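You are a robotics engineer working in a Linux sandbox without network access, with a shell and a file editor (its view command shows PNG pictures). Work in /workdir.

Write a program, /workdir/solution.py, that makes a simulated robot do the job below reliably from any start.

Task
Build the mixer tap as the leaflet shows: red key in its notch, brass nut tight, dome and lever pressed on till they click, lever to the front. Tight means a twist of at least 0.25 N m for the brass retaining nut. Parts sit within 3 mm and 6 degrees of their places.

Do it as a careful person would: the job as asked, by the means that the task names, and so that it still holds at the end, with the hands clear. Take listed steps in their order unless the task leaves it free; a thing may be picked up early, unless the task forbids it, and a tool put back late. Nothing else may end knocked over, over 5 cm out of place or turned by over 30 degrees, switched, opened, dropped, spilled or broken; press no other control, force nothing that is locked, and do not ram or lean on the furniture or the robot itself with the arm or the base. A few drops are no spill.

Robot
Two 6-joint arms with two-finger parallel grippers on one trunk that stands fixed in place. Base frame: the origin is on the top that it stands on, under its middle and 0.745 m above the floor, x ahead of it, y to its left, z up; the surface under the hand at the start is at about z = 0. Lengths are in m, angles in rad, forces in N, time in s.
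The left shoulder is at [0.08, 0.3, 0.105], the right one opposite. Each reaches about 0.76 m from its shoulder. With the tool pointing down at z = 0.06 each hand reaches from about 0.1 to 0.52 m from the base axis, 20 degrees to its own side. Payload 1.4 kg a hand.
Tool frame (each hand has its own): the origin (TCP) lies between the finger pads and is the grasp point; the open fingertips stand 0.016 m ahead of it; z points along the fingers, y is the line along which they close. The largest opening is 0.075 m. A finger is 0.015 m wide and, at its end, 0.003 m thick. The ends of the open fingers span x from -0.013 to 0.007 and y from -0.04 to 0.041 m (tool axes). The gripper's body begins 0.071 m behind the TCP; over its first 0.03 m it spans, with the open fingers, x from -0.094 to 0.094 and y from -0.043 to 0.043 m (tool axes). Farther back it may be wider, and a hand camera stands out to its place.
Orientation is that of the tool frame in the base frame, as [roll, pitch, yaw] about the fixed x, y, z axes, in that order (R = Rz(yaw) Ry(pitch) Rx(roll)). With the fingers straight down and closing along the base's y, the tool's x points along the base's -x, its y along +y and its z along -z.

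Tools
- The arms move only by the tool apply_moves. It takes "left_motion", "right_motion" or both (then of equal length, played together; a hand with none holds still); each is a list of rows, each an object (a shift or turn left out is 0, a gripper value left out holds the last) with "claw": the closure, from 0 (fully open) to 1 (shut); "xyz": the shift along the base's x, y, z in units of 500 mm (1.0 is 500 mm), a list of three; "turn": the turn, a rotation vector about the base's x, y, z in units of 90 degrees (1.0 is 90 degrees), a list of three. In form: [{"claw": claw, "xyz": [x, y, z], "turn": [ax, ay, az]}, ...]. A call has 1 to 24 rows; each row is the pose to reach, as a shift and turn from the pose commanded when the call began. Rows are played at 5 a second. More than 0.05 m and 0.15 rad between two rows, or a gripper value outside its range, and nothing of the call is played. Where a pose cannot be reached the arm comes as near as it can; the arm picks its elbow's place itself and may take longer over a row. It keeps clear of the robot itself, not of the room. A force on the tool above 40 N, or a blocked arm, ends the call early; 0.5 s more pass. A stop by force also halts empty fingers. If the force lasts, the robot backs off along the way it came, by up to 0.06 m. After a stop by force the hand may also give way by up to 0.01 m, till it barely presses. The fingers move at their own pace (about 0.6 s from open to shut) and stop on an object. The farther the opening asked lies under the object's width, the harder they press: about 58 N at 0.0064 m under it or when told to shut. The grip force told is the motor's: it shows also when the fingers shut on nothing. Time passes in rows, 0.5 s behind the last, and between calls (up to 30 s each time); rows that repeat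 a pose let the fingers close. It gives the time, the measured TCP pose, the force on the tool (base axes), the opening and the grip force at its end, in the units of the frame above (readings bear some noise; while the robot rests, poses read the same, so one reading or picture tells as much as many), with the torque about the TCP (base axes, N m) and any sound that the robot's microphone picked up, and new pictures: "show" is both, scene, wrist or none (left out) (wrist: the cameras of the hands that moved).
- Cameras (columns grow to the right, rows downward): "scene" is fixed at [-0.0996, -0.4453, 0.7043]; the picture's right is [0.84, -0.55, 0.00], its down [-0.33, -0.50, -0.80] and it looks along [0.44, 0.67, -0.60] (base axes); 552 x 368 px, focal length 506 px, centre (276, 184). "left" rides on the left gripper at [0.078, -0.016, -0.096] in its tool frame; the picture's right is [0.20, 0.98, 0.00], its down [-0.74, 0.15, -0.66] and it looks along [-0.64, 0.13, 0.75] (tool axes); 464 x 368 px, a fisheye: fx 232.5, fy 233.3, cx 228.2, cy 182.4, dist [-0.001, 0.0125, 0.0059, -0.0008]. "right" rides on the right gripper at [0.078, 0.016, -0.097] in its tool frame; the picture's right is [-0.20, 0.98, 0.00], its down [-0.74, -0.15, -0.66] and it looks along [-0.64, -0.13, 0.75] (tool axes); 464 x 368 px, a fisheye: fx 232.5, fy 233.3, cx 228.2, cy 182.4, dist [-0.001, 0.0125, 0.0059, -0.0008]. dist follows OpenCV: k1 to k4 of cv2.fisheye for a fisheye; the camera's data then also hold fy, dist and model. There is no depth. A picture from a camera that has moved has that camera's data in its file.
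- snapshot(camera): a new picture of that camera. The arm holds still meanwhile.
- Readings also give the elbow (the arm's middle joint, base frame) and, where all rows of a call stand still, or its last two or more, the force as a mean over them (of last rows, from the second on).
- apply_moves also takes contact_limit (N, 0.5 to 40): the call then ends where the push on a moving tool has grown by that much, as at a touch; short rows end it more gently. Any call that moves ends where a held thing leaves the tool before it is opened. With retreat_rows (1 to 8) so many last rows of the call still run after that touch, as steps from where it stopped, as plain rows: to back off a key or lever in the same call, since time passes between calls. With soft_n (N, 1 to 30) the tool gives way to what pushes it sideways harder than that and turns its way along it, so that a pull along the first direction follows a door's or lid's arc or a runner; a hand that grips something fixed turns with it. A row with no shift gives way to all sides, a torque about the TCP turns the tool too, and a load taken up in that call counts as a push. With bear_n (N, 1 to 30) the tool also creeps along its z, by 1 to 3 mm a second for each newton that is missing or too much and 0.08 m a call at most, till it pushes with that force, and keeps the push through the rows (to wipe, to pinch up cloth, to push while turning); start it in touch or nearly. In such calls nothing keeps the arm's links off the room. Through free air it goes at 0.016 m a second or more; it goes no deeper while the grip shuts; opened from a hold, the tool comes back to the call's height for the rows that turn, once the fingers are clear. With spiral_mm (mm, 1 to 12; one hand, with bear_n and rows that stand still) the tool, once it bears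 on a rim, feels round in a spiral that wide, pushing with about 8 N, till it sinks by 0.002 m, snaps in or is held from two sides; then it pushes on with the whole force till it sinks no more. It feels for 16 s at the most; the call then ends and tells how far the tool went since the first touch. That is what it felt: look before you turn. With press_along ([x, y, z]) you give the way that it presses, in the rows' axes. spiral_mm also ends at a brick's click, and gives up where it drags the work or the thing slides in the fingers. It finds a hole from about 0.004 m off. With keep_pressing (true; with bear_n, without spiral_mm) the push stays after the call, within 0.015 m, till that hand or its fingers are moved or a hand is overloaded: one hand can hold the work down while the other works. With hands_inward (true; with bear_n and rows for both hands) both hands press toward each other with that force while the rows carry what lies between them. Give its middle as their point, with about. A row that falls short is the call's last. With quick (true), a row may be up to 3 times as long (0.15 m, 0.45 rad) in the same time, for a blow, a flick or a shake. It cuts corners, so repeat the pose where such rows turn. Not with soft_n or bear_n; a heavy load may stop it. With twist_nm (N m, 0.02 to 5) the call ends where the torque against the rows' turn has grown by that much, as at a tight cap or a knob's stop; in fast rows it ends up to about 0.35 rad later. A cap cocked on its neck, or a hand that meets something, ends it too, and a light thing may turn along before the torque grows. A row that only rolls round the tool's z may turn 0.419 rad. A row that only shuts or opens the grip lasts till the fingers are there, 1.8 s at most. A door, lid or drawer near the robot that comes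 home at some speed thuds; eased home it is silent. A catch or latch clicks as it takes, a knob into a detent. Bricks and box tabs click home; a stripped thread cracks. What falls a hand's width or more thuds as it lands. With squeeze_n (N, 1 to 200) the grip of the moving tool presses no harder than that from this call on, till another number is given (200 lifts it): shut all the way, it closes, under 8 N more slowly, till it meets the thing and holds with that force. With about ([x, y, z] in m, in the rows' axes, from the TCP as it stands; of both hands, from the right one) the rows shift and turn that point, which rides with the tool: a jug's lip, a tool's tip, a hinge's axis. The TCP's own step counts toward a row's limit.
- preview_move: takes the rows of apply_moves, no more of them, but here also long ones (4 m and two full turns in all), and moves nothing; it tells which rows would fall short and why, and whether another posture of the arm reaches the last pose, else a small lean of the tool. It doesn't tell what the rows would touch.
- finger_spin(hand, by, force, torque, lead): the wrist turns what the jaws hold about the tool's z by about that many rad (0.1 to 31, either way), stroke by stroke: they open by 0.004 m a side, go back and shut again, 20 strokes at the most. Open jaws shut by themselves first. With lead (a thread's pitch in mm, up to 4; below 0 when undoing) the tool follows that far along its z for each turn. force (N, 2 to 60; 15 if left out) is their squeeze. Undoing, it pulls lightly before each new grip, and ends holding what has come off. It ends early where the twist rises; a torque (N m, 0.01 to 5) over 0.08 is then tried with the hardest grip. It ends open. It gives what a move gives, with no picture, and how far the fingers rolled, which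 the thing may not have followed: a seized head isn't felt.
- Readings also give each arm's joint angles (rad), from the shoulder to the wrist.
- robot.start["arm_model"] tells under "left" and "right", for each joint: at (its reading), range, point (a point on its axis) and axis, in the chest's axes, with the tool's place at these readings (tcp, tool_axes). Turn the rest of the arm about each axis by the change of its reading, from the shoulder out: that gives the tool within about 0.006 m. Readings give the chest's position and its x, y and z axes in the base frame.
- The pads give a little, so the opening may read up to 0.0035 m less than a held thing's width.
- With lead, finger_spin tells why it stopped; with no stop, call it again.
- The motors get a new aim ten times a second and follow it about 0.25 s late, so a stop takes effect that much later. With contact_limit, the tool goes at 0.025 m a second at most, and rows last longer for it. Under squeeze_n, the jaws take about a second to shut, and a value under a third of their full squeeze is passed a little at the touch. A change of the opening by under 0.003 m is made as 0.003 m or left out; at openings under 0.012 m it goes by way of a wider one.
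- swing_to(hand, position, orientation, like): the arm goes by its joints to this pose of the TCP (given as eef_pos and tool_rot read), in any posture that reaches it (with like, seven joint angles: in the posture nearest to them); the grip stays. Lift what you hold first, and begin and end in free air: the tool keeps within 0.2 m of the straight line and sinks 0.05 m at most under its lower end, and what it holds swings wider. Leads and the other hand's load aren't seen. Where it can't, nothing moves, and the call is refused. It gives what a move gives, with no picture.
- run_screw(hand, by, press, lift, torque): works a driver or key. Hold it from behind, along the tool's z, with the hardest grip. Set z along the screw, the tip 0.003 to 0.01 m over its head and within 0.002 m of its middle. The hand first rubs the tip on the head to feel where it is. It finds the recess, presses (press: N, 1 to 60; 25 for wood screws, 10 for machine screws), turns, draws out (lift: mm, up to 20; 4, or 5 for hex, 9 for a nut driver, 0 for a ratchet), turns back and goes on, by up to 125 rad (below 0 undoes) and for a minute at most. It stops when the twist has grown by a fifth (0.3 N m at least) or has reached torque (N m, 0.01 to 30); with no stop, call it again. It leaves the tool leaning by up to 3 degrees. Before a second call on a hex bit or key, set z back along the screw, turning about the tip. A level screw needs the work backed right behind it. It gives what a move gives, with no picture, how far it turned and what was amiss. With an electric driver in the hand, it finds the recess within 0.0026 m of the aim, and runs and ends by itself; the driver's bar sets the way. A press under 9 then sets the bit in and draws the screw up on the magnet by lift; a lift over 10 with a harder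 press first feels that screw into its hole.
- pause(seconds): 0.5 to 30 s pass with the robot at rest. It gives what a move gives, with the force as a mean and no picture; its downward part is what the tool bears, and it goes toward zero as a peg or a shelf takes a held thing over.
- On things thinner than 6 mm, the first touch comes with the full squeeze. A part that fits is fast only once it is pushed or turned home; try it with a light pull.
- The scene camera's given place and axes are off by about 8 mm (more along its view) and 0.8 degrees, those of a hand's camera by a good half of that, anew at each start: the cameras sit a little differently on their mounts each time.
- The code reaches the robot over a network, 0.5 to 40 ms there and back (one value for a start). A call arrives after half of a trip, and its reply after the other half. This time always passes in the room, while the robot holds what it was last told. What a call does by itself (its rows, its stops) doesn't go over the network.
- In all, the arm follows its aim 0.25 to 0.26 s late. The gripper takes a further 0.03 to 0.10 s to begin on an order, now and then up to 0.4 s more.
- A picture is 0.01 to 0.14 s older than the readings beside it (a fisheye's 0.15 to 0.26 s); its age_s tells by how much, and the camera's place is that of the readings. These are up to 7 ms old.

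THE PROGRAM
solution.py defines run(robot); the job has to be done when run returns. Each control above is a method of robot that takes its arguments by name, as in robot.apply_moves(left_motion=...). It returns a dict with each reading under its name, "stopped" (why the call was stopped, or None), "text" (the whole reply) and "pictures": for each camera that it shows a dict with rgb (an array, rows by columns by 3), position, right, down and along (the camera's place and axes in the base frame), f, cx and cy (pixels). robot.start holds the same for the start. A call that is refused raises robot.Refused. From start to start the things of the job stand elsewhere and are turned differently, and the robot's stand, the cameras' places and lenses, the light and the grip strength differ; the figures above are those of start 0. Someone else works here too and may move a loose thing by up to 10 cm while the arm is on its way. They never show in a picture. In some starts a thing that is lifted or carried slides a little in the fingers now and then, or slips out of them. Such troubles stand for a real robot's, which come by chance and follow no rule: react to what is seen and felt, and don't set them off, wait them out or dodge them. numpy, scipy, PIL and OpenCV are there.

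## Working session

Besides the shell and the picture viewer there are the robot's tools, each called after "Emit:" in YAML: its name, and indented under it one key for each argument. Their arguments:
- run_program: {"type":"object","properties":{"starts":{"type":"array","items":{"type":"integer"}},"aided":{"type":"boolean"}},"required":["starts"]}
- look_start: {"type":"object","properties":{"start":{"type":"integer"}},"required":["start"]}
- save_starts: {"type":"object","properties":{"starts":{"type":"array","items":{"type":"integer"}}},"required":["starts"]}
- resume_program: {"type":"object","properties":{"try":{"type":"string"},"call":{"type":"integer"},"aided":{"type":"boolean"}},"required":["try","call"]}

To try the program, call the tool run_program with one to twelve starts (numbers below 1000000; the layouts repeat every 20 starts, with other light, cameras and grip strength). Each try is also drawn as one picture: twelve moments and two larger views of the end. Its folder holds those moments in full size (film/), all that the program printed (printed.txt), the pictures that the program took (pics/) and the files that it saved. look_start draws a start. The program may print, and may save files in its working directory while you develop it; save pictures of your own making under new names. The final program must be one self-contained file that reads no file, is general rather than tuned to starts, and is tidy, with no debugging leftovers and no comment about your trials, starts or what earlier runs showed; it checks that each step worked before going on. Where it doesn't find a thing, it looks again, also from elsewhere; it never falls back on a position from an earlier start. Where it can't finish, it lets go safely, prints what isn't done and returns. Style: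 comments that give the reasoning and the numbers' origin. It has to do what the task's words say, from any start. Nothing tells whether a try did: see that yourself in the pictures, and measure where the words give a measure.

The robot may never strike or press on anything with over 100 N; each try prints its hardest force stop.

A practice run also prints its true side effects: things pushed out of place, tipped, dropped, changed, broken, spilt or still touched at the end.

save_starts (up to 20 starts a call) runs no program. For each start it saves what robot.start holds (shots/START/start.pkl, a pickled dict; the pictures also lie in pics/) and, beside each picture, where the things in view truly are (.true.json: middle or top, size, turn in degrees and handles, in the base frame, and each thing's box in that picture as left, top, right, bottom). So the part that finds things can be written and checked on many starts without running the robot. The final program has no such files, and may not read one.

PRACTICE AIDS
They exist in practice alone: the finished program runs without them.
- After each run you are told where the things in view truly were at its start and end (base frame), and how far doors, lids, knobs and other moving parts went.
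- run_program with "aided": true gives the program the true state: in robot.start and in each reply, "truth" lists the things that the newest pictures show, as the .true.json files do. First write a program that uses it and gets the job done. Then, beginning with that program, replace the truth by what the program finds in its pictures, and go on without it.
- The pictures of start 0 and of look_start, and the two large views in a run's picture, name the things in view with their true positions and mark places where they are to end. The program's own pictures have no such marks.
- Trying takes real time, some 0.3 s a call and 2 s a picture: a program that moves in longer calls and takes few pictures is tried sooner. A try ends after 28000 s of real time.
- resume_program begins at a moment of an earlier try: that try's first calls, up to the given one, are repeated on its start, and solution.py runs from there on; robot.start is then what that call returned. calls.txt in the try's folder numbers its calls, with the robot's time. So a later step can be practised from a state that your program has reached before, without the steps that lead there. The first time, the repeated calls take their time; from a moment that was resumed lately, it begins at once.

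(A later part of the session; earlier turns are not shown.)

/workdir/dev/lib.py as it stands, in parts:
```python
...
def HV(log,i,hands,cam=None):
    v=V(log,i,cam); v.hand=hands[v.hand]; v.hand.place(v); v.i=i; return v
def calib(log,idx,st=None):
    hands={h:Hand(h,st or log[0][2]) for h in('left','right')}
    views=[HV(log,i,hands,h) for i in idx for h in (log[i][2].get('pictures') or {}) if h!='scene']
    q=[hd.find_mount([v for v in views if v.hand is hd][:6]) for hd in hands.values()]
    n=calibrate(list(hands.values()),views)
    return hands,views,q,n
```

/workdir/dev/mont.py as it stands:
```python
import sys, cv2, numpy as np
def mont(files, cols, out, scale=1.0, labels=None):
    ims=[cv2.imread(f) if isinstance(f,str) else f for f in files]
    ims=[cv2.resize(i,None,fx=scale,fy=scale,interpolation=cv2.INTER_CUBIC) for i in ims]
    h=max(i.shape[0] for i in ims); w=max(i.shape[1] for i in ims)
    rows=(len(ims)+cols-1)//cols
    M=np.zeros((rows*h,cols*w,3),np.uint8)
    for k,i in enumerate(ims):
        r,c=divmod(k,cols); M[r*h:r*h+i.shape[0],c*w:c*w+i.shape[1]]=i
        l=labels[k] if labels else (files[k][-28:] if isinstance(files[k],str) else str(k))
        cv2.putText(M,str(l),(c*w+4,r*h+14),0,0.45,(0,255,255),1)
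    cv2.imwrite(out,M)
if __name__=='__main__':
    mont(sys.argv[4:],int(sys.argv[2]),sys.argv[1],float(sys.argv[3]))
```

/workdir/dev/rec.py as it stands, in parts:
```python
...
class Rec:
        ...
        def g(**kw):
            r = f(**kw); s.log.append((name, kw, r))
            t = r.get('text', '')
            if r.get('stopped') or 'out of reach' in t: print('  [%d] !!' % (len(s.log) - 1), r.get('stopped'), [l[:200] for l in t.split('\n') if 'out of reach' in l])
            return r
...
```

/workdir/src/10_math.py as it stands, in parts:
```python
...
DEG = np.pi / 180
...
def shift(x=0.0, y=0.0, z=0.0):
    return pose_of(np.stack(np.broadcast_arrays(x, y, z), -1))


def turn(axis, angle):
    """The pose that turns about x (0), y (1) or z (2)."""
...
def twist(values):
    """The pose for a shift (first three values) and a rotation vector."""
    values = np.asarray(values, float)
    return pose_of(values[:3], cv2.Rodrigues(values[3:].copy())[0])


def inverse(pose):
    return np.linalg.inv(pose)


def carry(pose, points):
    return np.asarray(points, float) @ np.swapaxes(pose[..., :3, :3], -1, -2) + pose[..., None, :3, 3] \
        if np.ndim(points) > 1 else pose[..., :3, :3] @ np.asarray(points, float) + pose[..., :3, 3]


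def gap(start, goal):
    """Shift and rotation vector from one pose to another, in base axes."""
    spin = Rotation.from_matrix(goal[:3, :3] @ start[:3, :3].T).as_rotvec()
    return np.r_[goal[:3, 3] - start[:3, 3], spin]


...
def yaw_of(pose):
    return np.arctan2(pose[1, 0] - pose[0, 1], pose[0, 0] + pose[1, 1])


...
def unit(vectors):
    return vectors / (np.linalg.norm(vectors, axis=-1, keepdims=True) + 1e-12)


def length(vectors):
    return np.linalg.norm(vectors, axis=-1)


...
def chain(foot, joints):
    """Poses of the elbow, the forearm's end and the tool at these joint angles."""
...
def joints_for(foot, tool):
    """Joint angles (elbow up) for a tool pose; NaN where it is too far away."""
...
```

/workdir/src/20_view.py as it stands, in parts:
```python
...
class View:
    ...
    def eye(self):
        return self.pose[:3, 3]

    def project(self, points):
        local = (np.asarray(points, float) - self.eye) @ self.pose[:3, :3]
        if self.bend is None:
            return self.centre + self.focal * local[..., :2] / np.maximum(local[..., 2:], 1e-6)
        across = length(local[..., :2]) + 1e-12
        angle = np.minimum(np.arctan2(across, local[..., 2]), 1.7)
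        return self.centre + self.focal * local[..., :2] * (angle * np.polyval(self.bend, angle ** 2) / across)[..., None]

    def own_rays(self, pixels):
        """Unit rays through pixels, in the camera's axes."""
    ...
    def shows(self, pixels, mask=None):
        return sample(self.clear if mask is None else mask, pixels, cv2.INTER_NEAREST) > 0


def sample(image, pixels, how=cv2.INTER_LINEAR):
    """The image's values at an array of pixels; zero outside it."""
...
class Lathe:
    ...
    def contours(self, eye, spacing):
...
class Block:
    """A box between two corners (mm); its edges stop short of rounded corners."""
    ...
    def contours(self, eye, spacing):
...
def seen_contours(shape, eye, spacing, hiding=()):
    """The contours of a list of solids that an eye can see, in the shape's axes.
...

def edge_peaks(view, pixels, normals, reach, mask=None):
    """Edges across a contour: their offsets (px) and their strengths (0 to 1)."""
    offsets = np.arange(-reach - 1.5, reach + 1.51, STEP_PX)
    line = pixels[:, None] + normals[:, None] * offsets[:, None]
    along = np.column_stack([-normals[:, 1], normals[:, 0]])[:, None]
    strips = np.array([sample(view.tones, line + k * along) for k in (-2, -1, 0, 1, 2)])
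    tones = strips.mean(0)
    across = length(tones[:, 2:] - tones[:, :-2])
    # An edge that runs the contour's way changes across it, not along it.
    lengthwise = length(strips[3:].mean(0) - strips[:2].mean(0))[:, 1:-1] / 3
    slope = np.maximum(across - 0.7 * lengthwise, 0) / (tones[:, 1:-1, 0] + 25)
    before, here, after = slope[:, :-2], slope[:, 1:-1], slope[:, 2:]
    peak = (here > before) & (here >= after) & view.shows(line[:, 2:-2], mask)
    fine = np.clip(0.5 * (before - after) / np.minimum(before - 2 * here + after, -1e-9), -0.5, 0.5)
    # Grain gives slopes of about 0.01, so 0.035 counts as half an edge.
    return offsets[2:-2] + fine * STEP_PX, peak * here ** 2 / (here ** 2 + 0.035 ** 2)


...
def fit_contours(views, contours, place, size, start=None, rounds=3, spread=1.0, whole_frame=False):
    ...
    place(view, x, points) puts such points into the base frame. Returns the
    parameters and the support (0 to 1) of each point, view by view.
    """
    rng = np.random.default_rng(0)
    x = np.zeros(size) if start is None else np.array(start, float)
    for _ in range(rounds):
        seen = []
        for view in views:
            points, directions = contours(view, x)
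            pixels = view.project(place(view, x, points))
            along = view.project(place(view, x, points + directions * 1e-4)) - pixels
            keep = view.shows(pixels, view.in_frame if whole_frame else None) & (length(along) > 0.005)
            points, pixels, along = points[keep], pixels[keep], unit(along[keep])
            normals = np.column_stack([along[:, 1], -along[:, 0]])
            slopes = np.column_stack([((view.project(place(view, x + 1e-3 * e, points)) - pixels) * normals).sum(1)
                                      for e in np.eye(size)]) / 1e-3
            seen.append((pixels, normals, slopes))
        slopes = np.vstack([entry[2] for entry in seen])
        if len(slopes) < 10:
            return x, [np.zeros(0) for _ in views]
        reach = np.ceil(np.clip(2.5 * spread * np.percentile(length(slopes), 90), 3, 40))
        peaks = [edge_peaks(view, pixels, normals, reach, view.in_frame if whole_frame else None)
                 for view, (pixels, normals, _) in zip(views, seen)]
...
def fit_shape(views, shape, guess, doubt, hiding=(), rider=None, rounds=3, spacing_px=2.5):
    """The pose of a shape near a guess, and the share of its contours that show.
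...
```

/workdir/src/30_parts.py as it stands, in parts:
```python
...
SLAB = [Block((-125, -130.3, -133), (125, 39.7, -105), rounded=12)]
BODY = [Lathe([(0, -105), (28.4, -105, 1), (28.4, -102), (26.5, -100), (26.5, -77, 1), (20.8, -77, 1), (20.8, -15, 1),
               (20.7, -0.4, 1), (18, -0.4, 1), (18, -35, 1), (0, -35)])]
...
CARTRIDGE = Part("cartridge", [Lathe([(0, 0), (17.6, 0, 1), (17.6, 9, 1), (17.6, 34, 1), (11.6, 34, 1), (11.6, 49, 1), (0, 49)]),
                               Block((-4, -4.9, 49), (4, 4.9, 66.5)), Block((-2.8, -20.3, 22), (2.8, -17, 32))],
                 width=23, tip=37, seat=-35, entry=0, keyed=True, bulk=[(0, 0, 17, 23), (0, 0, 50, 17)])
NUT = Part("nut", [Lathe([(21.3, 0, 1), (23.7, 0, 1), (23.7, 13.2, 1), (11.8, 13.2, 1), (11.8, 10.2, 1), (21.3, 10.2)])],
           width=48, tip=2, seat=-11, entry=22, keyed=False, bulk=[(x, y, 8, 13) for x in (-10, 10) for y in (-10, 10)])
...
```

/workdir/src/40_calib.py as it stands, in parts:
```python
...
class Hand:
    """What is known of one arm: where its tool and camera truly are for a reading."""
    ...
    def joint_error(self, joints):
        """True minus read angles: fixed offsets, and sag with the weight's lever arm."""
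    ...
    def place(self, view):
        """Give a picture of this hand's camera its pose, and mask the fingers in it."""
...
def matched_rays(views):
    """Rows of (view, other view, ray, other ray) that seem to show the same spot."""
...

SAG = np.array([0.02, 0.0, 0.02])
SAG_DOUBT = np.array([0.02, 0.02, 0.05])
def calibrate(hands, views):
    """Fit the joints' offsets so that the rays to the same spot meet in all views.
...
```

Emit:
run_program:
  starts: [11,12,13,14,15,16,17,18,19]
  aided: true

```text
start 11: the program ran to its end; ended at 53 s after 30 calls; force stops 0; side effects: none; picture: runs/009_start11/film.png
truly, at the start (base frame, m): granite offcut with the tap body middle [0.36, 0.171, 0.078], turned -90.0 degrees; swivel spout middle [0.371, 0.429, 0.037], turned 27.0 degrees; tap cartridge middle [0.495, 0.051, 0.043], turned 54.0 degrees; brass retaining nut middle [0.447, -0.13, 0.016], turned -90.0 degrees; chrome dome middle [0.347, -0.129, 0.023], turned -90.0 degrees; tap lever middle [0.337, -0.039, 0.025], turned -90.0 degrees; tap kit board middle [0.38, 0.171, 0.032], turned -90.0 degrees; mixer tap leaflet middle [0.65, 0.158, 0.133], turned -89.0 degrees
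truly, at the end (base frame, m): granite offcut with the tap body middle [0.36, 0.171, 0.078], turned -90.0 degrees; swivel spout middle [0.371, 0.429, 0.037], turned 27.0 degrees; tap cartridge middle [0.495, 0.051, 0.043], turned 54.0 degrees; brass retaining nut middle [0.447, -0.13, 0.016], turned -90.0 degrees; chrome dome middle [0.347, -0.129, 0.023], turned -90.0 degrees; tap lever middle [0.337, -0.039, 0.025], turned -90.0 degrees; tap kit board middle [0.38, 0.171, 0.032], turned -90.0 degrees
t 53.3 0.44467936

start 12: the program ran to its end; ended at 54 s after 30 calls; force stops 0; side effects: none; picture: runs/009_start12/film.png
truly, at the start (base frame, m): granite offcut with the tap body middle [0.338, 0.143, 0.078], turned 55.0 degrees; swivel spout middle [0.403, 0.449, 0.034], turned -146.0 degrees; tap cartridge middle [0.484, -0.055, 0.043], turned 170.0 degrees; brass retaining nut middle [0.455, -0.223, 0.016], turned -171.0 degrees; chrome dome middle [0.34, -0.212, 0.023], turned -89.0 degrees; tap lever middle [0.338, -0.086, 0.025], turned -83.0 degrees; tap kit board middle [0.365, 0.088, 0.032], turned -89.0 degrees; mixer tap leaflet middle [0.653, 0.062, 0.133], turned -90.0 degrees
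truly, at the end (base frame, m): granite offcut with the tap body middle [0.338, 0.143, 0.078], turned 55.0 degrees; swivel spout middle [0.403, 0.449, 0.034], turned -146.0 degrees; tap cartridge middle [0.484, -0.055, 0.043], turned 170.0 degrees; brass retaining nut middle [0.455, -0.223, 0.016], turned -171.0 degrees; chrome dome middle [0.34, -0.212, 0.023], turned -89.0 degrees; tap lever middle [0.338, -0.086, 0.025], turned -83.0 degrees
t 53.8 0.41683163

start 13: the program ran to its end; ended at 54 s after 30 calls; force stops 0; side effects: none; picture: runs/009_start13/film.png
truly, at the start (base frame, m): granite offcut with the tap body middle [0.367, 0.14, 0.078], turned -168.0 degrees; swivel spout middle [0.317, 0.454, 0.037], turned -83.0 degrees; tap cartridge middle [0.467, -0.014, 0.043], turned -171.0 degrees; brass retaining nut middle [0.419, -0.154, 0.016], turned -92.0 degrees; chrome dome middle [0.326, -0.13, 0.023], turned -114.0 degrees; tap lever middle [0.312, -0.06, 0.025], turned -92.0 degrees; tap kit board middle [0.36, 0.148, 0.032], turned -92.0 degrees; mixer tap leaflet middle [0.658, 0.179, 0.133], turned -90.0 degrees
truly, at the end (base frame, m): granite offcut with the tap body middle [0.367, 0.14, 0.078], turned -168.0 degrees; swivel spout middle [0.317, 0.454, 0.037], turned -83.0 degrees; tap cartridge middle [0.467, -0.014, 0.043], turned -171.0 degrees; brass retaining nut middle [0.419, -0.154, 0.016], turned -92.0 degrees; chrome dome middle [0.326, -0.13, 0.023], turned -114.0 degrees; tap lever middle [0.312, -0.06, 0.025], turned -92.0 degrees; tap kit board middle [0.36, 0.148, 0.032], turned -92.0 degrees
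t 54.0 0.40435581000000004

start 14: the program ran to its end; ended at 53 s after 30 calls; force stops 0; side effects: none; picture: runs/009_start14/film.png
truly, at the start (base frame, m): granite offcut with the tap body middle [0.331, 0.116, 0.078], turned 87.0 degrees; swivel spout middle [0.397, 0.393, 0.037], turned 142.0 degrees; tap cartridge middle [0.476, -0.094, 0.043], turned 171.0 degrees; brass retaining nut middle [0.428, -0.232, 0.016], turned -90.0 degrees; chrome dome middle [0.328, -0.232, 0.023], turned -90.0 degrees; tap lever middle [0.317, -0.142, 0.025], turned -90.0 degrees; tap kit board middle [0.357, 0.068, 0.032], turned -90.0 degrees; mixer tap leaflet middle [0.641, -0.01, 0.133], turned -86.0 degrees
truly, at the end (base frame, m): granite offcut with the tap body middle [0.331, 0.116, 0.078], turned 87.0 degrees; swivel spout middle [0.397, 0.393, 0.037], turned 142.0 degrees; tap cartridge middle [0.476, -0.094, 0.043], turned 171.0 degrees; brass retaining nut middle [0.428, -0.232, 0.016], turned -90.0 degrees; chrome dome middle [0.328, -0.232, 0.023], turned -90.0 degrees; tap lever middle [0.317, -0.142, 0.025], turned -90.0 degrees
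t 53.5 0.392952051

start 15: the program ran to its end; ended at 54 s after 30 calls; force stops 0; side effects: none; picture: runs/009_start15/film.png
truly, at the start (base frame, m): granite offcut with the tap body middle [0.335, 0.138, 0.078], turned -167.0 degrees; swivel spout middle [0.31, 0.375, 0.038], turned -22.0 degrees; tap cartridge middle [0.39, -0.02, 0.043], turned -100.0 degrees; brass retaining nut middle [0.398, -0.16, 0.016], turned -12.0 degrees; chrome dome middle [0.305, -0.14, 0.023], turned -90.0 degrees; tap lever middle [0.294, -0.05, 0.025], turned -90.0 degrees; tap kit board middle [0.335, 0.16, 0.032], turned -90.0 degrees; mixer tap leaflet middle [0.595, 0.116, 0.133], turned -90.0 degrees
truly, at the end (base frame, m): granite offcut with the tap body middle [0.335, 0.138, 0.078], turned -167.0 degrees; swivel spout middle [0.31, 0.375, 0.038], turned -22.0 degrees; tap cartridge middle [0.39, -0.02, 0.043], turned -100.0 degrees; brass retaining nut middle [0.398, -0.16, 0.016], turned -12.0 degrees; chrome dome middle [0.305, -0.14, 0.023], turned -90.0 degrees; tap lever middle [0.294, -0.05, 0.025], turned -90.0 degrees; tap kit board middle [0.335, 0.16, 0.032], turned -90.0 degrees
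t 53.8 0.41751675000000005

start 16: the program ran to its end; ended at 53 s after 30 calls; force stops 0; side effects: none; picture: runs/009_start16/film.png
truly, at the start (base frame, m): granite offcut with the tap body middle [0.285, 0.186, 0.078], turned -90.0 degrees; swivel spout middle [0.281, 0.423, 0.037], turned -8.0 degrees; tap cartridge middle [0.422, 0.081, 0.043], turned 178.0 degrees; brass retaining nut middle [0.385, -0.092, 0.016], turned -23.0 degrees; chrome dome middle [0.274, -0.114, 0.023], turned -90.0 degrees; tap lever middle [0.264, -0.024, 0.025], turned -90.0 degrees; tap kit board middle [0.305, 0.186, 0.032], turned -90.0 degrees; mixer tap leaflet middle [0.583, 0.078, 0.133], turned -87.0 degrees
truly, at the end (base frame, m): granite offcut with the tap body middle [0.285, 0.186, 0.078], turned -90.0 degrees; swivel spout middle [0.281, 0.423, 0.037], turned -8.0 degrees; tap cartridge middle [0.422, 0.081, 0.043], turned 178.0 degrees; brass retaining nut middle [0.385, -0.092, 0.016], turned -23.0 degrees; chrome dome middle [0.274, -0.114, 0.023], turned -90.0 degrees; tap lever middle [0.264, -0.024, 0.025], turned -90.0 degrees; tap kit board middle [0.305, 0.186, 0.032], turned -90.0 degrees
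t 53.2 0.38040212900000003

start 17: the program ran to its end; ended at 54 s after 30 calls; force stops 0; side effects: none; picture: runs/009_start17/film.png
truly, at the start (base frame, m): granite offcut with the tap body middle [0.338, -0.11, 0.078], turned 91.0 degrees; swivel spout middle [0.389, 0.179, 0.034], turned 83.0 degrees; tap cartridge middle [0.372, -0.329, 0.043], turned -91.0 degrees; brass retaining nut middle [0.373, -0.419, 0.016], turned -91.0 degrees; chrome dome middle [0.273, -0.418, 0.023], turned -91.0 degrees; tap lever middle [0.263, -0.327, 0.025], turned -91.0 degrees; tap kit board middle [0.306, -0.118, 0.032], turned -91.0 degrees; mixer tap leaflet middle [0.61, -0.185, 0.133], turned -89.0 degrees
truly, at the end (base frame, m): granite offcut with the tap body middle [0.338, -0.11, 0.078], turned 91.0 degrees; swivel spout middle [0.389, 0.179, 0.034], turned 83.0 degrees; tap cartridge middle [0.372, -0.329, 0.043], turned -91.0 degrees; brass retaining nut middle [0.373, -0.419, 0.016], turned -91.0 degrees; chrome dome middle [0.273, -0.418, 0.023], turned -91.0 degrees; tap lever middle [0.263, -0.327, 0.025], turned -91.0 degrees; tap kit board middle [0.306, -0.118, 0.032], turned -91.0 degrees
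t 53.7 0.378911979

start 18: the program ran to its end; ended at 53 s after 30 calls; force stops 0; side effects: none; picture: runs/009_start18/film.png
truly, at the start (base frame, m): granite offcut with the tap body middle [0.33, 0.108, 0.078], turned 15.0 degrees; swivel spout middle [0.302, 0.456, 0.035], turned -62.0 degrees; tap cartridge middle [0.453, -0.05, 0.043], turned -90.0 degrees; brass retaining nut middle [0.455, -0.14, 0.016], turned -90.0 degrees; chrome dome middle [0.355, -0.14, 0.023], turned -90.0 degrees; tap lever middle [0.344, -0.05, 0.025], turned -90.0 degrees; tap kit board middle [0.385, 0.16, 0.032], turned -90.0 degrees; mixer tap leaflet middle [0.655, 0.098, 0.133], turned -91.0 degrees
truly, at the end (base frame, m): granite offcut with the tap body middle [0.33, 0.108, 0.078], turned 15.0 degrees; swivel spout middle [0.302, 0.456, 0.035], turned -62.0 degrees; tap cartridge middle [0.453, -0.05, 0.043], turned -90.0 degrees; brass retaining nut middle [0.455, -0.14, 0.016], turned -90.0 degrees; chrome dome middle [0.355, -0.14, 0.023], turned -90.0 degrees; tap lever middle [0.344, -0.05, 0.025], turned -90.0 degrees; tap kit board middle [0.385, 0.16, 0.032], turned -90.0 degrees
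t 52.8 0.3974605400000001

start 19: the program ran to its end; ended at 54 s after 30 calls; force stops 0; side effects: none; picture: runs/009_start19/film.png
truly, at the start (base frame, m): granite offcut with the tap body middle [0.344, 0.108, 0.078], turned 25.0 degrees; swivel spout middle [0.396, 0.476, 0.037], turned -113.0 degrees; tap cartridge middle [0.462, -0.054, 0.043], turned -96.0 degrees; brass retaining nut middle [0.459, -0.154, 0.016], turned -146.0 degrees; chrome dome middle [0.342, -0.147, 0.023], turned -88.0 degrees; tap lever middle [0.328, -0.057, 0.025], turned -88.0 degrees; tap kit board middle [0.361, 0.154, 0.032], turned -88.0 degrees; mixer tap leaflet middle [0.648, 0.141, 0.133], turned -89.0 degrees
truly, at the end (base frame, m): granite offcut with the tap body middle [0.344, 0.108, 0.078], turned 25.0 degrees; swivel spout middle [0.396, 0.476, 0.037], turned -113.0 degrees; tap cartridge middle [0.462, -0.054, 0.043], turned -96.0 degrees; brass retaining nut middle [0.459, -0.154, 0.016], turned -146.0 degrees; chrome dome middle [0.342, -0.147, 0.023], turned -88.0 degrees; tap lever middle [0.328, -0.057, 0.025], turned -88.0 degrees; tap kit board middle [0.361, 0.154, 0.032], turned -88.0 degrees
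t 53.7 0.422285489
```

```bash
cd /workdir
cat >> dev/lib.py <<'E'
NAMES={'granite offcut with the tap body':'tap','swivel spout':'spout','tap cartridge':'cartridge','brass retaining nut':'nut','chrome dome':'dome','tap lever':'lever','tap kit board':'board','mixer tap leaflet':'leaflet'}
def true_poses(things):
    o={}
    for t in things:
        n=NAMES.get(t['name']); c=np.array(t['centre']); Y=turn(2,t['yaw']*DEG)
        if n=='tap': o[n]=shift(c[0],c[1],t['foot_top_z'][1])@Y@shift(y=0.0453)
        elif n=='spout': o[n]=shift(*c)@Y@turn(0,t['tilt']*DEG)@shift(0,0.081,-0.0455)
        elif n=='board': o[n]=shift(c[0],c[1],0.009)@Y
        elif n=='leaflet': o[n]=shift(c[0],c[1],0)@Y
        elif n: o[n]=shift(*c)@Y@shift(0,{'lever':.0405,'cartridge':.0015}.get(n,0),-{'lever':.0158,'cartridge':.0337,'nut':.007,'dome':.0142}[n])
    return o
def S(s):
    log=pickle.load(open(glob.glob('/workdir/runs/00[789]_start%d/log.pkl'%s)[0],'rb'))
    T={}
    for l in log: T.update(true_poses(l[2].get('truth',[])))
    return log,T
def SC(s,fresh=False):
    """calibrated survey of start s (cached poses)"""
    import os
    log,T=S(s); idx=[i for i,l in enumerate(log) if l[2].get('pictures')]; f='/workdir/dev/cache/s%d.pkl'%s
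    if fresh or not os.path.exists(f):
        hands,views,q,n=calib(log,idx); os.makedirs('/workdir/dev/cache',exist_ok=True)
        pickle.dump(({k:h.__dict__ for k,h in hands.items()},[v.pose for v in views],q,n),open(f,'wb'))
    hd,poses,q,n=pickle.load(open(f,'rb'))
    hands={k:Hand(k,log[0][2]) for k in hd}
    for k in hd: hands[k].__dict__.update(hd[k])
    views=[HV(log,i,hands,h) for i in idx for h in log[i][2]['pictures'] if h!='scene']
    for v,p in zip(views,poses): v.pose=p; v.tool=p@inverse(v.hand.mount)
    return hands,views,T,(q,n)
E
cat > /tmp/a.py <<'E'
exec(open('dev/lib.py').read())
for s in range(20):
    hands,views,T,(q,n)=SC(s)
    p,sup=fit_shape(views,SLAB+BODY,T['tap'],[.008,.008,.003,.01,.01,.05]); g=gap(T['tap'],p)
    o=''
    for P in (NUT,CARTRIDGE):
        pp,ss=fit_shape(views,P.shape,T[P.name],[.008,.008,.003,0,0,.1*P.keyed]); o+=' %s %.2f'%((gap(T[P.name],pp)[:3]*1000).round(0),ss)
    print(s,np.round(q,2),n,(g[:3]*1000).round(0),np.degrees(g[3:]).round(1),'%.2f'%sup,o,hands['left'].sag.round(2),hands['right'].sag.round(2))
E
python3 /tmp/a.py
```

```text
0 [0.63 0.63] 610 [ 4.  2. -4.] [ 0.   0.6 -0.1] 0.48  [ 6.  2. -4.] 0.57 [ 3.  2. -2.] 0.39 [-0.   -0.    0.02] [ 0.02 -0.   -0.02]
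1 [0.68 0.7 ] 618 [-3. -3. -1.] [ 0.7  1.1 -0.7] 0.44  [-10.  -5.  -5.] 0.61 [-8. -5. -3.] 0.53 [ 0.01  0.02 -0.06] [0.03 0.01 0.09]
2 [0.68 0.72] 533 [-13.   8.   1.] [0.3 0.6 2.5] 0.47  [-1. 13. -1.] 0.62 [-6. 14. -1.] 0.51 [0.01 0.01 0.1 ] [ 0.01  0.01 -0.01]
3 [0.64 0.56] 730 [ 2. -3. -4.] [-0.4  1.1 -1.5] 0.48  [-2. -4. -7.] 0.60 [-0. -4. -6.] 0.48 [-0.   -0.   -0.02] [ 0.02  0.01 -0.02]
4 [0.67 0.73] 436 [-16.  -3.  -1.] [-0.1  0.3  0.8] 0.45  [-14.   0.  -1.] 0.41 [-18.  -5.  -0.] 0.38 [-0.01 -0.    0.03] [ 0.01 -0.    0.04]
5 [0.56 0.61] 700 [ 5. -3. -1.] [ 0.1  0.3 -0.7] 0.44  [ 3. -1.  0.] 0.49 [-0. -0.  3.] 0.41 [ 0.01  0.01 -0.04] [ 0.03  0.   -0.03]
6 [0.65 0.55] 615 [-13.   4.  -1.] [-0.2  1.1  0.7] 0.44  [-11.   5.  -0.] 0.49 [-12.   5.  -0.] 0.43 [ 0.02  0.01 -0.03] [ 0.01  0.01 -0.05]
7 [0.69 0.68] 631 [-11.   2.   0.] [0.2 1.6 0.3] 0.46  [-12.   4.  -4.] 0.57 [-13.   3.  -2.] 0.47 [-0.    0.02 -0.03] [0.02 0.01 0.01]
8 [0.65 0.66] 819 [-1.  4. -7.] [0.2 1.7 0.5] 0.44  [-2.  5. -8.] 0.65 [-2.  5. -7.] 0.53 [0.01 0.02 0.01] [ 0.02 -0.01  0.02]
9 [0.54 0.69] 630 [-6. -3. -3.] [-0.1  0.8 -0.2] 0.43  [-10.  -5.  -6.] 0.57 [-10.  -4.  -4.] 0.49 [0.   0.   0.02] [ 0.02 -0.    0.02]
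10 [0.6  0.69] 480 [-5. -4. -3.] [-0.   1.3  0.1] 0.50  [-10.  -6.  -4.] 0.63 [-8. -4. -1.] 0.52 [0.01 0.01 0.04] [0.04 0.01 0.03]
11 [0.67 0.6 ] 584 [-2. -2. -9.] [-0.3  1.3 -0.2] 0.42  [-4.  0. -8.] 0.51 [-6. -0. -6.] 0.34 [0.01 0.01 0.01] [0.03 0.01 0.03]
12 [0.63 0.65] 826 [ 3.  4. -6.] [0.  2.2 1.4] 0.44  [  5.   6. -10.] 0.51 [ 0.  8. -6.] 0.40 [-0.   -0.    0.02] [ 0.03  0.03 -0.07]
13 [0.62 0.66] 623 [-7.  9. -1.] [-0.2  1.1  1.3] 0.50  [ 0. 10. -1.] 0.65 [-5. 12. -1.] 0.53 [0.01 0.   0.07] [ 0.02  0.02 -0.08]
14 [0.63 0.52] 588 [ 1.  3. -4.] [0.2 1.9 1.2] 0.45  [  4.   5. -10.] 0.66 [  2.   6. -10.] 0.48 [0.   0.01 0.02] [-0.    0.   -0.01]
15 [0.67 0.58] 705 [ 2. -4. -7.] [ 0.   1.9 -1. ] 0.46  [-4. -5. -9.] 0.62 [-2. -4. -6.] 0.55 [0.01 0.   0.03] [ 0.01 -0.01  0.  ]
16 [0.68 0.55] 801 [  7. -13.  -2.] [ 0.5  1.5 -3.4] 0.47  [-11. -16.  -4.] 0.62 [ -1. -19.  -4.] 0.51 [-0.01  0.01 -0.07] [ 0.04  0.03 -0.02]
17 [0.69 0.67] 663 [-7. -8. -0.] [-0.   0.5 -2.6] 0.47  [-22. -11.   1.] 0.59 [-17. -12.   1.] 0.43 [0.01 0.   0.05] [0.01 0.03 0.03]
18 [0.59 0.69] 788 [ 1. -4.  0.] [ 0.3  1.1 -1.8] 0.47  [-4. -7. -2.] 0.52 [-3. -7. -2.] 0.45 [-0.02 -0.   -0.03] [ 0.01  0.   -0.04]
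19 [0.63 0.66] 660 [-23.   7.  -0.] [0.8 1.4 2.5] 0.41  [-10.  18.  -3.] 0.59 [-13.  17.  -3.] 0.42 [ 0.03  0.02 -0.04] [-0.02 -0.01 -0.06]
```

```bash
cd /workdir; cat > /tmp/a.py <<'E'
exec(open('dev/lib.py').read())
def ortho(v,z,res=0.002,xr=(0.1,0.62),yr=(-0.65,0.68)):
    x,y=np.meshgrid(np.arange(xr[1],xr[0],-res),np.arange(yr[1],yr[0],-res),indexing='ij')
    u=v.project(np.stack([x,y,0*x+z],-1)); m=v.shows(u); im=sample(v.rgb,u).astype(np.float32)
    d=length(np.stack([x,y,0*x+z],-1)-v.eye); w=m*((v.eye[2]-z)/d**3)
    return im,w
ims=[]
for s in (0,3,4,7,10,13,16,19):
    hands,views,T,_=SC(s)
    O=[ortho(v,0.009) for v in views]
    A=np.array([o[0]/np.median(o[0][o[1]>0])*120 for o in O]); W=np.array([o[1] for o in O])
    A[W==0]=np.nan
    import warnings; warnings.simplefilter('ignore')
    ims.append(np.nan_to_num(np.nanmedian(A,0)).clip(0,255).astype(np.uint8)[...,::-1])
mont(ims,2,'viz/a.png')
E
python3 /tmp/a.py
```

```text
(no output)
```

View /workdir/viz/a.png

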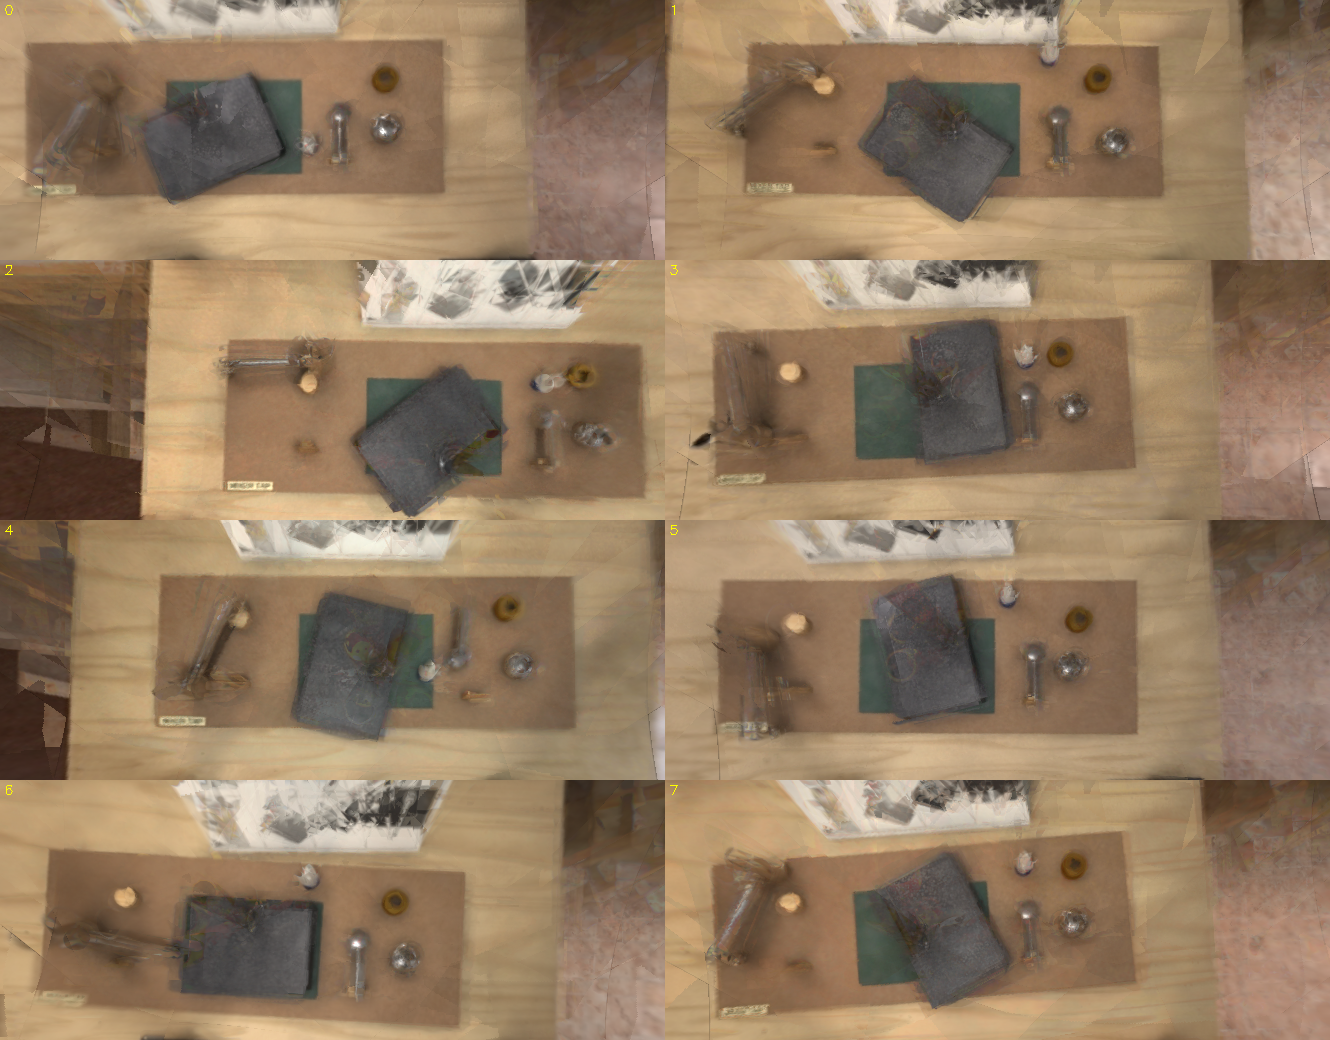

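```bash
cd /workdir; python3 - <<'E'
s=open('src/40_calib.py').read()
i=s.index('SAG = np.array')
s=s[:i]+'''def matched_edges(views, marks, blur):
    """Rows of (view, mark, point on it, ray, normal of the edge's plane) for the edges near its contours."""
    rows = [np.zeros((0, 11))]
    for (i, view), (k, (shape, pose)) in itertools.product(enumerate(views), enumerate(marks)):
        back = inverse(pose)
        eye = carry(back, view.eye)
        points, directions = seen_contours(shape, eye, 14 * length(eye) / view.focal[0],
                                           [(other, back @ place) for other, place in marks if other is not shape])
        points, pixels, normals = across_contours(view, points, directions, lambda p: carry(pose, p))
        if len(points):
            offsets, strengths = edge_peaks(view, pixels, normals, np.ceil(2.5 * blur))
            support = strengths * np.exp(-0.5 * (offsets / blur) ** 2)
            pixels = pixels + normals * np.take_along_axis(offsets, support.argmax(1)[:, None], 1)
            rays = view.own_rays(pixels)
            planes = unit(np.cross(rays, view.own_rays(pixels + normals[:, ::-1] * [1, -1])))
            rows.append(np.column_stack([np.tile([i, k], (len(rays), 1)), points, rays, planes])[support.max(1) > 0.35])
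    return np.vstack(rows)


SAG = np.array([0.02, 0.0, 0.02])
SAG_DOUBT = np.array([0.02, 0.02, 0.05])


class Calibration:
    """Fits the joints' offsets to pictures.

    The rays to the same spot have to meet in all views, and marks (shapes
    known to stand level at a known height) have to lie on their edges. Each
    camera may also turn a little about the fingertips, which find_mount has
    pinned, and each view has the play of the joints (0.1 degree) to itself.
    """

    DOUBT = np.r_[np.full(6, 1.2 * DEG), SAG_DOUBT, np.full(3, 0.5 * DEG)]

    def __init__(self, hands, views):
        self.hands, self.views = hands, views
        self.mounts = [hand.mount for hand in hands]
        self.joints = np.array([joints_for(view.hand.foot, view.reading) for view in views])
        self.spots = matched_rays(views)
        self.shared = len(hands) * len(self.DOUBT)
        self.x = np.zeros(self.shared + 6 * len(views))

    def cameras(self, x):
        poses = np.zeros((len(self.views), 4, 4))
        play = x[self.shared:].reshape(-1, 6) * 0.1 * DEG
        for hand, mount, values in zip(self.hands, self.mounts, x[:self.shared].reshape(2, -1) * self.DOUBT):
            hand.offsets, hand.sag = values[:6], SAG + values[6:9]
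            hand.mount = twist(np.r_[0, 0, 0, values[9:]]) @ mount
            own = np.array([view.hand is hand for view in self.views])
            joints = self.joints[own]
            poses[own] = chain(hand.foot, joints + hand.joint_error(joints) + play[own])[2] @ hand.mount
        return poses

    def spot_misses(self, poses):
        first, second = self.spots[:, :2].T.astype(int)
        a = np.einsum("nij,nj->ni", poses[first, :3, :3], self.spots[:, 2:5])
        b = np.einsum("nij,nj->ni", poses[second, :3, :3], self.spots[:, 5:8])
        base = unit(poses[second, :3, 3] - poses[first, :3, 3])
        across_a, across_b = np.cross(base, a), np.cross(base, b)
        return (across_a * b).sum(1) / np.sqrt((across_a ** 2 + across_b ** 2).sum(1))

    def solve(self, tolerance, marks=(), blur=1.0, steps=4):
        """Some Gauss-Newton steps that count misses beyond tolerance (px) less and less; returns the marks."""
        edges = matched_edges(self.views, marks, blur)
        seen_in, mark = edges[:, :2].T.astype(int)
        own = len(self.x)
        places = np.reshape([pose for _, pose in marks], (-1, 4, 4))

        def marks_at(x):
            slide = x[own:].reshape(-1, 3) * 0.05
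            return places @ shift(slide[:, 0], slide[:, 1]) @ turn(2, slide[:, 2])

        def misses(x):
            poses = self.cameras(x[:own])
            into = (inverse(poses)[:, None] @ marks_at(x))[seen_in, mark]
            sight = unit(np.einsum("nij,nj->ni", into[:, :3, :3], edges[:, 2:5]) + into[:, :3, 3])
            # Points along one edge share their errors, so they count half.
            return np.r_[self.spot_misses(poses), (sight * edges[:, 8:]).sum(1) / 2] * self.views[0].focal[0] / tolerance

        x = np.r_[self.x, np.zeros(3 * len(marks))]
        for _ in range(steps):
            miss = misses(x)
            slopes = np.column_stack([misses(x + 1e-4 * e) - miss for e in np.eye(len(x))]) / 1e-4
            step = np.zeros(len(x))
            for _ in range(6):
                weighted = slopes.T / (1 + (miss + slopes @ step) ** 2)
                step = -np.linalg.solve(weighted @ slopes + np.eye(len(x)), weighted @ miss + x)
            x = x + step
        self.x = x[:own]
        self.agreeing = int((np.abs(misses(x)) * tolerance < 1).sum())
        for view, pose in zip(self.views, self.cameras(self.x)):
            view.hand.place(view)
            view.pose, view.tool = pose, pose @ inverse(view.hand.mount)
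        return [(shape, pose) for (shape, _), pose in zip(marks, marks_at(x))]
'''
open('src/40_calib.py','w').write(s)
s=open('src/20_view.py').read()
old=s[s.index("            points, directions = contours(view, x)\n"):s.index("            slopes = np.column_stack([((view.project")]
new='''            points, pixels, normals = across_contours(view, *contours(view, x), lambda p: place(view, x, p),
                                                      view.in_frame if whole_frame else None)
'''
s=s.replace(old,new)
s=s.replace('''def edge_peaks(''','''def across_contours(view, points, directions, place, mask=None):
    """The contour points that the view shows, their pixels, and the normals there."""
    pixels = view.project(place(points))
    along = view.project(place(points + directions * 1e-4)) - pixels
    keep = view.shows(pixels, mask) & (length(along) > 0.005)
    return points[keep], pixels[keep], unit(along[keep])[:, ::-1] * [1, -1]


def edge_peaks(''')
open('src/20_view.py','w').write(s)
s=open('dev/lib.py').read()
s=s.replace('''    n=calibrate(list(hands.values()),views)
    return hands,views,q,n''','''    C=Calibration(list(hands.values()),views)
    for tol in (8,4,2,1,0.6): C.solve(tol,steps=2)
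    calib.C=C
    return hands,views,q,C.agreeing''')
open('dev/lib.py','w').write(s)
E
cat > /tmp/a.py <<'E'
exec(open('dev/lib.py').read())
BOARD=[Block((-420,-155,-9),(420,155,0))]
import sys
out={}
for s in range(int(sys.argv[1]),20,2):
    log,T=S(s); t0=time.time()
    hands,views,q,n=calib(log,[i for i,l in enumerate(log) if l[2].get('pictures')]); C=calib.C
    marks=[]
    for sh,k,d in((SLAB+BODY,'tap',[.01,.01,.004,.015,.015,.05]),(BOARD,'board',[.01,.01,.004,.01,.015,.03]),(NUT.shape,'nut',[.01,.01,.004,0,0,0])):
        p,sup=fit_shape(views,sh,T[k],d,spacing_px=8 if k=='board' else 3)
        marks.append((sh,p))
    # lay level
    e0=[gap(T[k],m[1]) for k,m in zip(('tap','board','nut'),marks)]
    free=marks
    marks=[(sh,shift(p[0,3],p[1,3],T[k][2,3])@turn(2,yaw_of(p))) for k,(sh,p) in zip(('tap','board','nut'),marks)]
    t1=time.time()
    for blur in (5,3,2,1.2,1): marks=C.solve(max(0.6,blur/2),marks,blur,steps=1)
    e=[gap(T[k],m[1]) for k,m in zip(('tap','board','nut'),marks)]
    print(s,n,C.agreeing,' '.join('%s'%np.r_[x[:2]*1000,np.degrees(x[5])].round(1) for x in e),*[h.sag.round(3) for h in hands.values()],'%.0f %.0f s'%(t1-t0,time.time()-t1),flush=True)
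    out[s]=(C.x,marks[0][1],marks[1][1])
pickle.dump(out,open('/tmp/cal%s.pkl'%sys.argv[1],'wb'))
E
export OMP_NUM_THREADS=1 OPENBLAS_NUM_THREADS=1; python3 /tmp/a.py 0 > /tmp/o0 2>&1 & python3 /tmp/a.py 1 > /tmp/o1 2>&1; wait; cat /tmp/o0 /tmp/o1
```

```text
0 610 1725 [ 6.   1.1 -0.3] [3.5 0.7 0.3] [6.5 0.6 0. ] [-0.004  0.001  0.   ] [ 0.011  0.004 -0.054] 5 2 s
2 533 1713 [-13.4   9.3   2.6] [-13.3  11.4   2.2] [-0.  13.6  0. ] [0.042 0.011 0.131] [ 0.021  0.014 -0.006] 5 2 s
4 438 1401 [-13.6  -1.4   0.8] [-15.4  -0.7   0.6] [-10.8   0.3   0. ] [-0.008 -0.    -0.049] [ 0.009 -0.006 -0.024] 4 2 s
6 615 1811 [-12.1   2.9   0.3] [-14.1   3.1   1.1] [-8.7  3.5  0. ] [ 0.029  0.019 -0.021] [ 0.018  0.028 -0.027] 5 2 s
8 819 1910 [-0.6  2.4 -0.7] [-4.6  3.5  0.5] [-0.3  2.7 -0. ] [-0.002  0.007 -0.065] [ 0.002 -0.008 -0.052] 5 2 s
10 480 1691 [-5.8 -3.3 -0. ] [-7.1 -5.6 -0.1] [-7.2 -6.  -0. ] [ 0.005  0.012 -0.014] [0.029 0.013 0.001] 4 2 s
12 825 1971 [1.  5.  0.8] [-2.1  6.7  1. ] [ 6.4  6.7 -0. ] [-0.009  0.008 -0.069] [ 0.029  0.037 -0.117] 5 2 s
14 588 1823 [1.  3.2 1.3] [-1.1  5.2  0.9] [ 5.1  5.4 -0. ] [-0.009  0.017 -0.018] [-0.001  0.007 -0.08 ] 6 2 s
16 801 1823 [  5.6 -13.3  -3.4] [  3.6 -11.7  -3.5] [ -9.9 -17.2   0. ] [-0.008  0.01  -0.096] [ 0.039  0.029 -0.056] 6 2 s
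18 788 1968 [ 2.7 -4.5 -1.7] [ 0.3 -6.2 -1. ] [-2.8 -8.6  0. ] [-0.012 -0.    -0.029] [ 0.025 -0.    -0.051] 5 2 s
1 618 1835 [-1.  -2.2 -0.7] [-2.8 -3.  -1.2] [-7.8 -6.2  0. ] [ 0.014  0.028 -0.095] [0.031 0.01  0.027] 5 3 s
3 730 1876 [ 1.9 -3.1 -1. ] [ 0.3 -3.3 -0.4] [ 0.1 -4.3 -0. ] [ 0.002 -0.005 -0.079] [ 0.021  0.02  -0.04 ] 5 2 s
5 700 1850 [ 5.3 -2.3 -0.9] [ 4.  -2.1 -0.2] [ 4.  -2.7  0. ] [ 0.007  0.013 -0.056] [0.033 0.016 0.001] 4 2 s
7 631 1848 [-11.    1.6   0.4] [-13.5   3.5   0.2] [-10.6   2.3   0. ] [ 0.013  0.014 -0.056] [ 0.022  0.009 -0.025] 5 2 s
9 630 1686 [-6.4 -4.5 -0.2] [-6.8 -6.1 -0.8] [-10.4  -7.8  -0. ] [ 0.003 -0.009 -0.053] [ 0.021  0.002 -0.032] 4 2 s
11 584 1687 [-1.5 -1.1 -0.7] [-3.9 -0.3 -1. ] [-3.9 -1.7 -0. ] [ 0.016 -0.008 -0.105] [ 0.039  0.013 -0.038] 5 2 s
13 623 1855 [-7.3  8.7  1.7] [-10.6   8.9   1.8] [0.9 9.8 0. ] [0.027 0.006 0.071] [ 0.021  0.026 -0.075] 6 2 s
15 705 1809 [ 1.2 -5.  -0.4] [-1.  -3.9 -0.9] [-4.5 -6.5 -0. ] [ 0.005  0.003 -0.06 ] [ 0.005 -0.003 -0.06 ] 7 3 s
17 663 1974 [-5.4 -7.7 -2.4] [-7.3 -9.5 -1.8] [-18.3 -12.2  -0. ] [0.009 0.008 0.018] [0.025 0.027 0.024] 4 2 s
19 661 1853 [-21.    8.5   2.4] [-24.3  12.    2.6] [-9.  14.7  0. ] [ 0.038  0.025 -0.037] [-0.001 -0.01  -0.061] 5 2 s
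```

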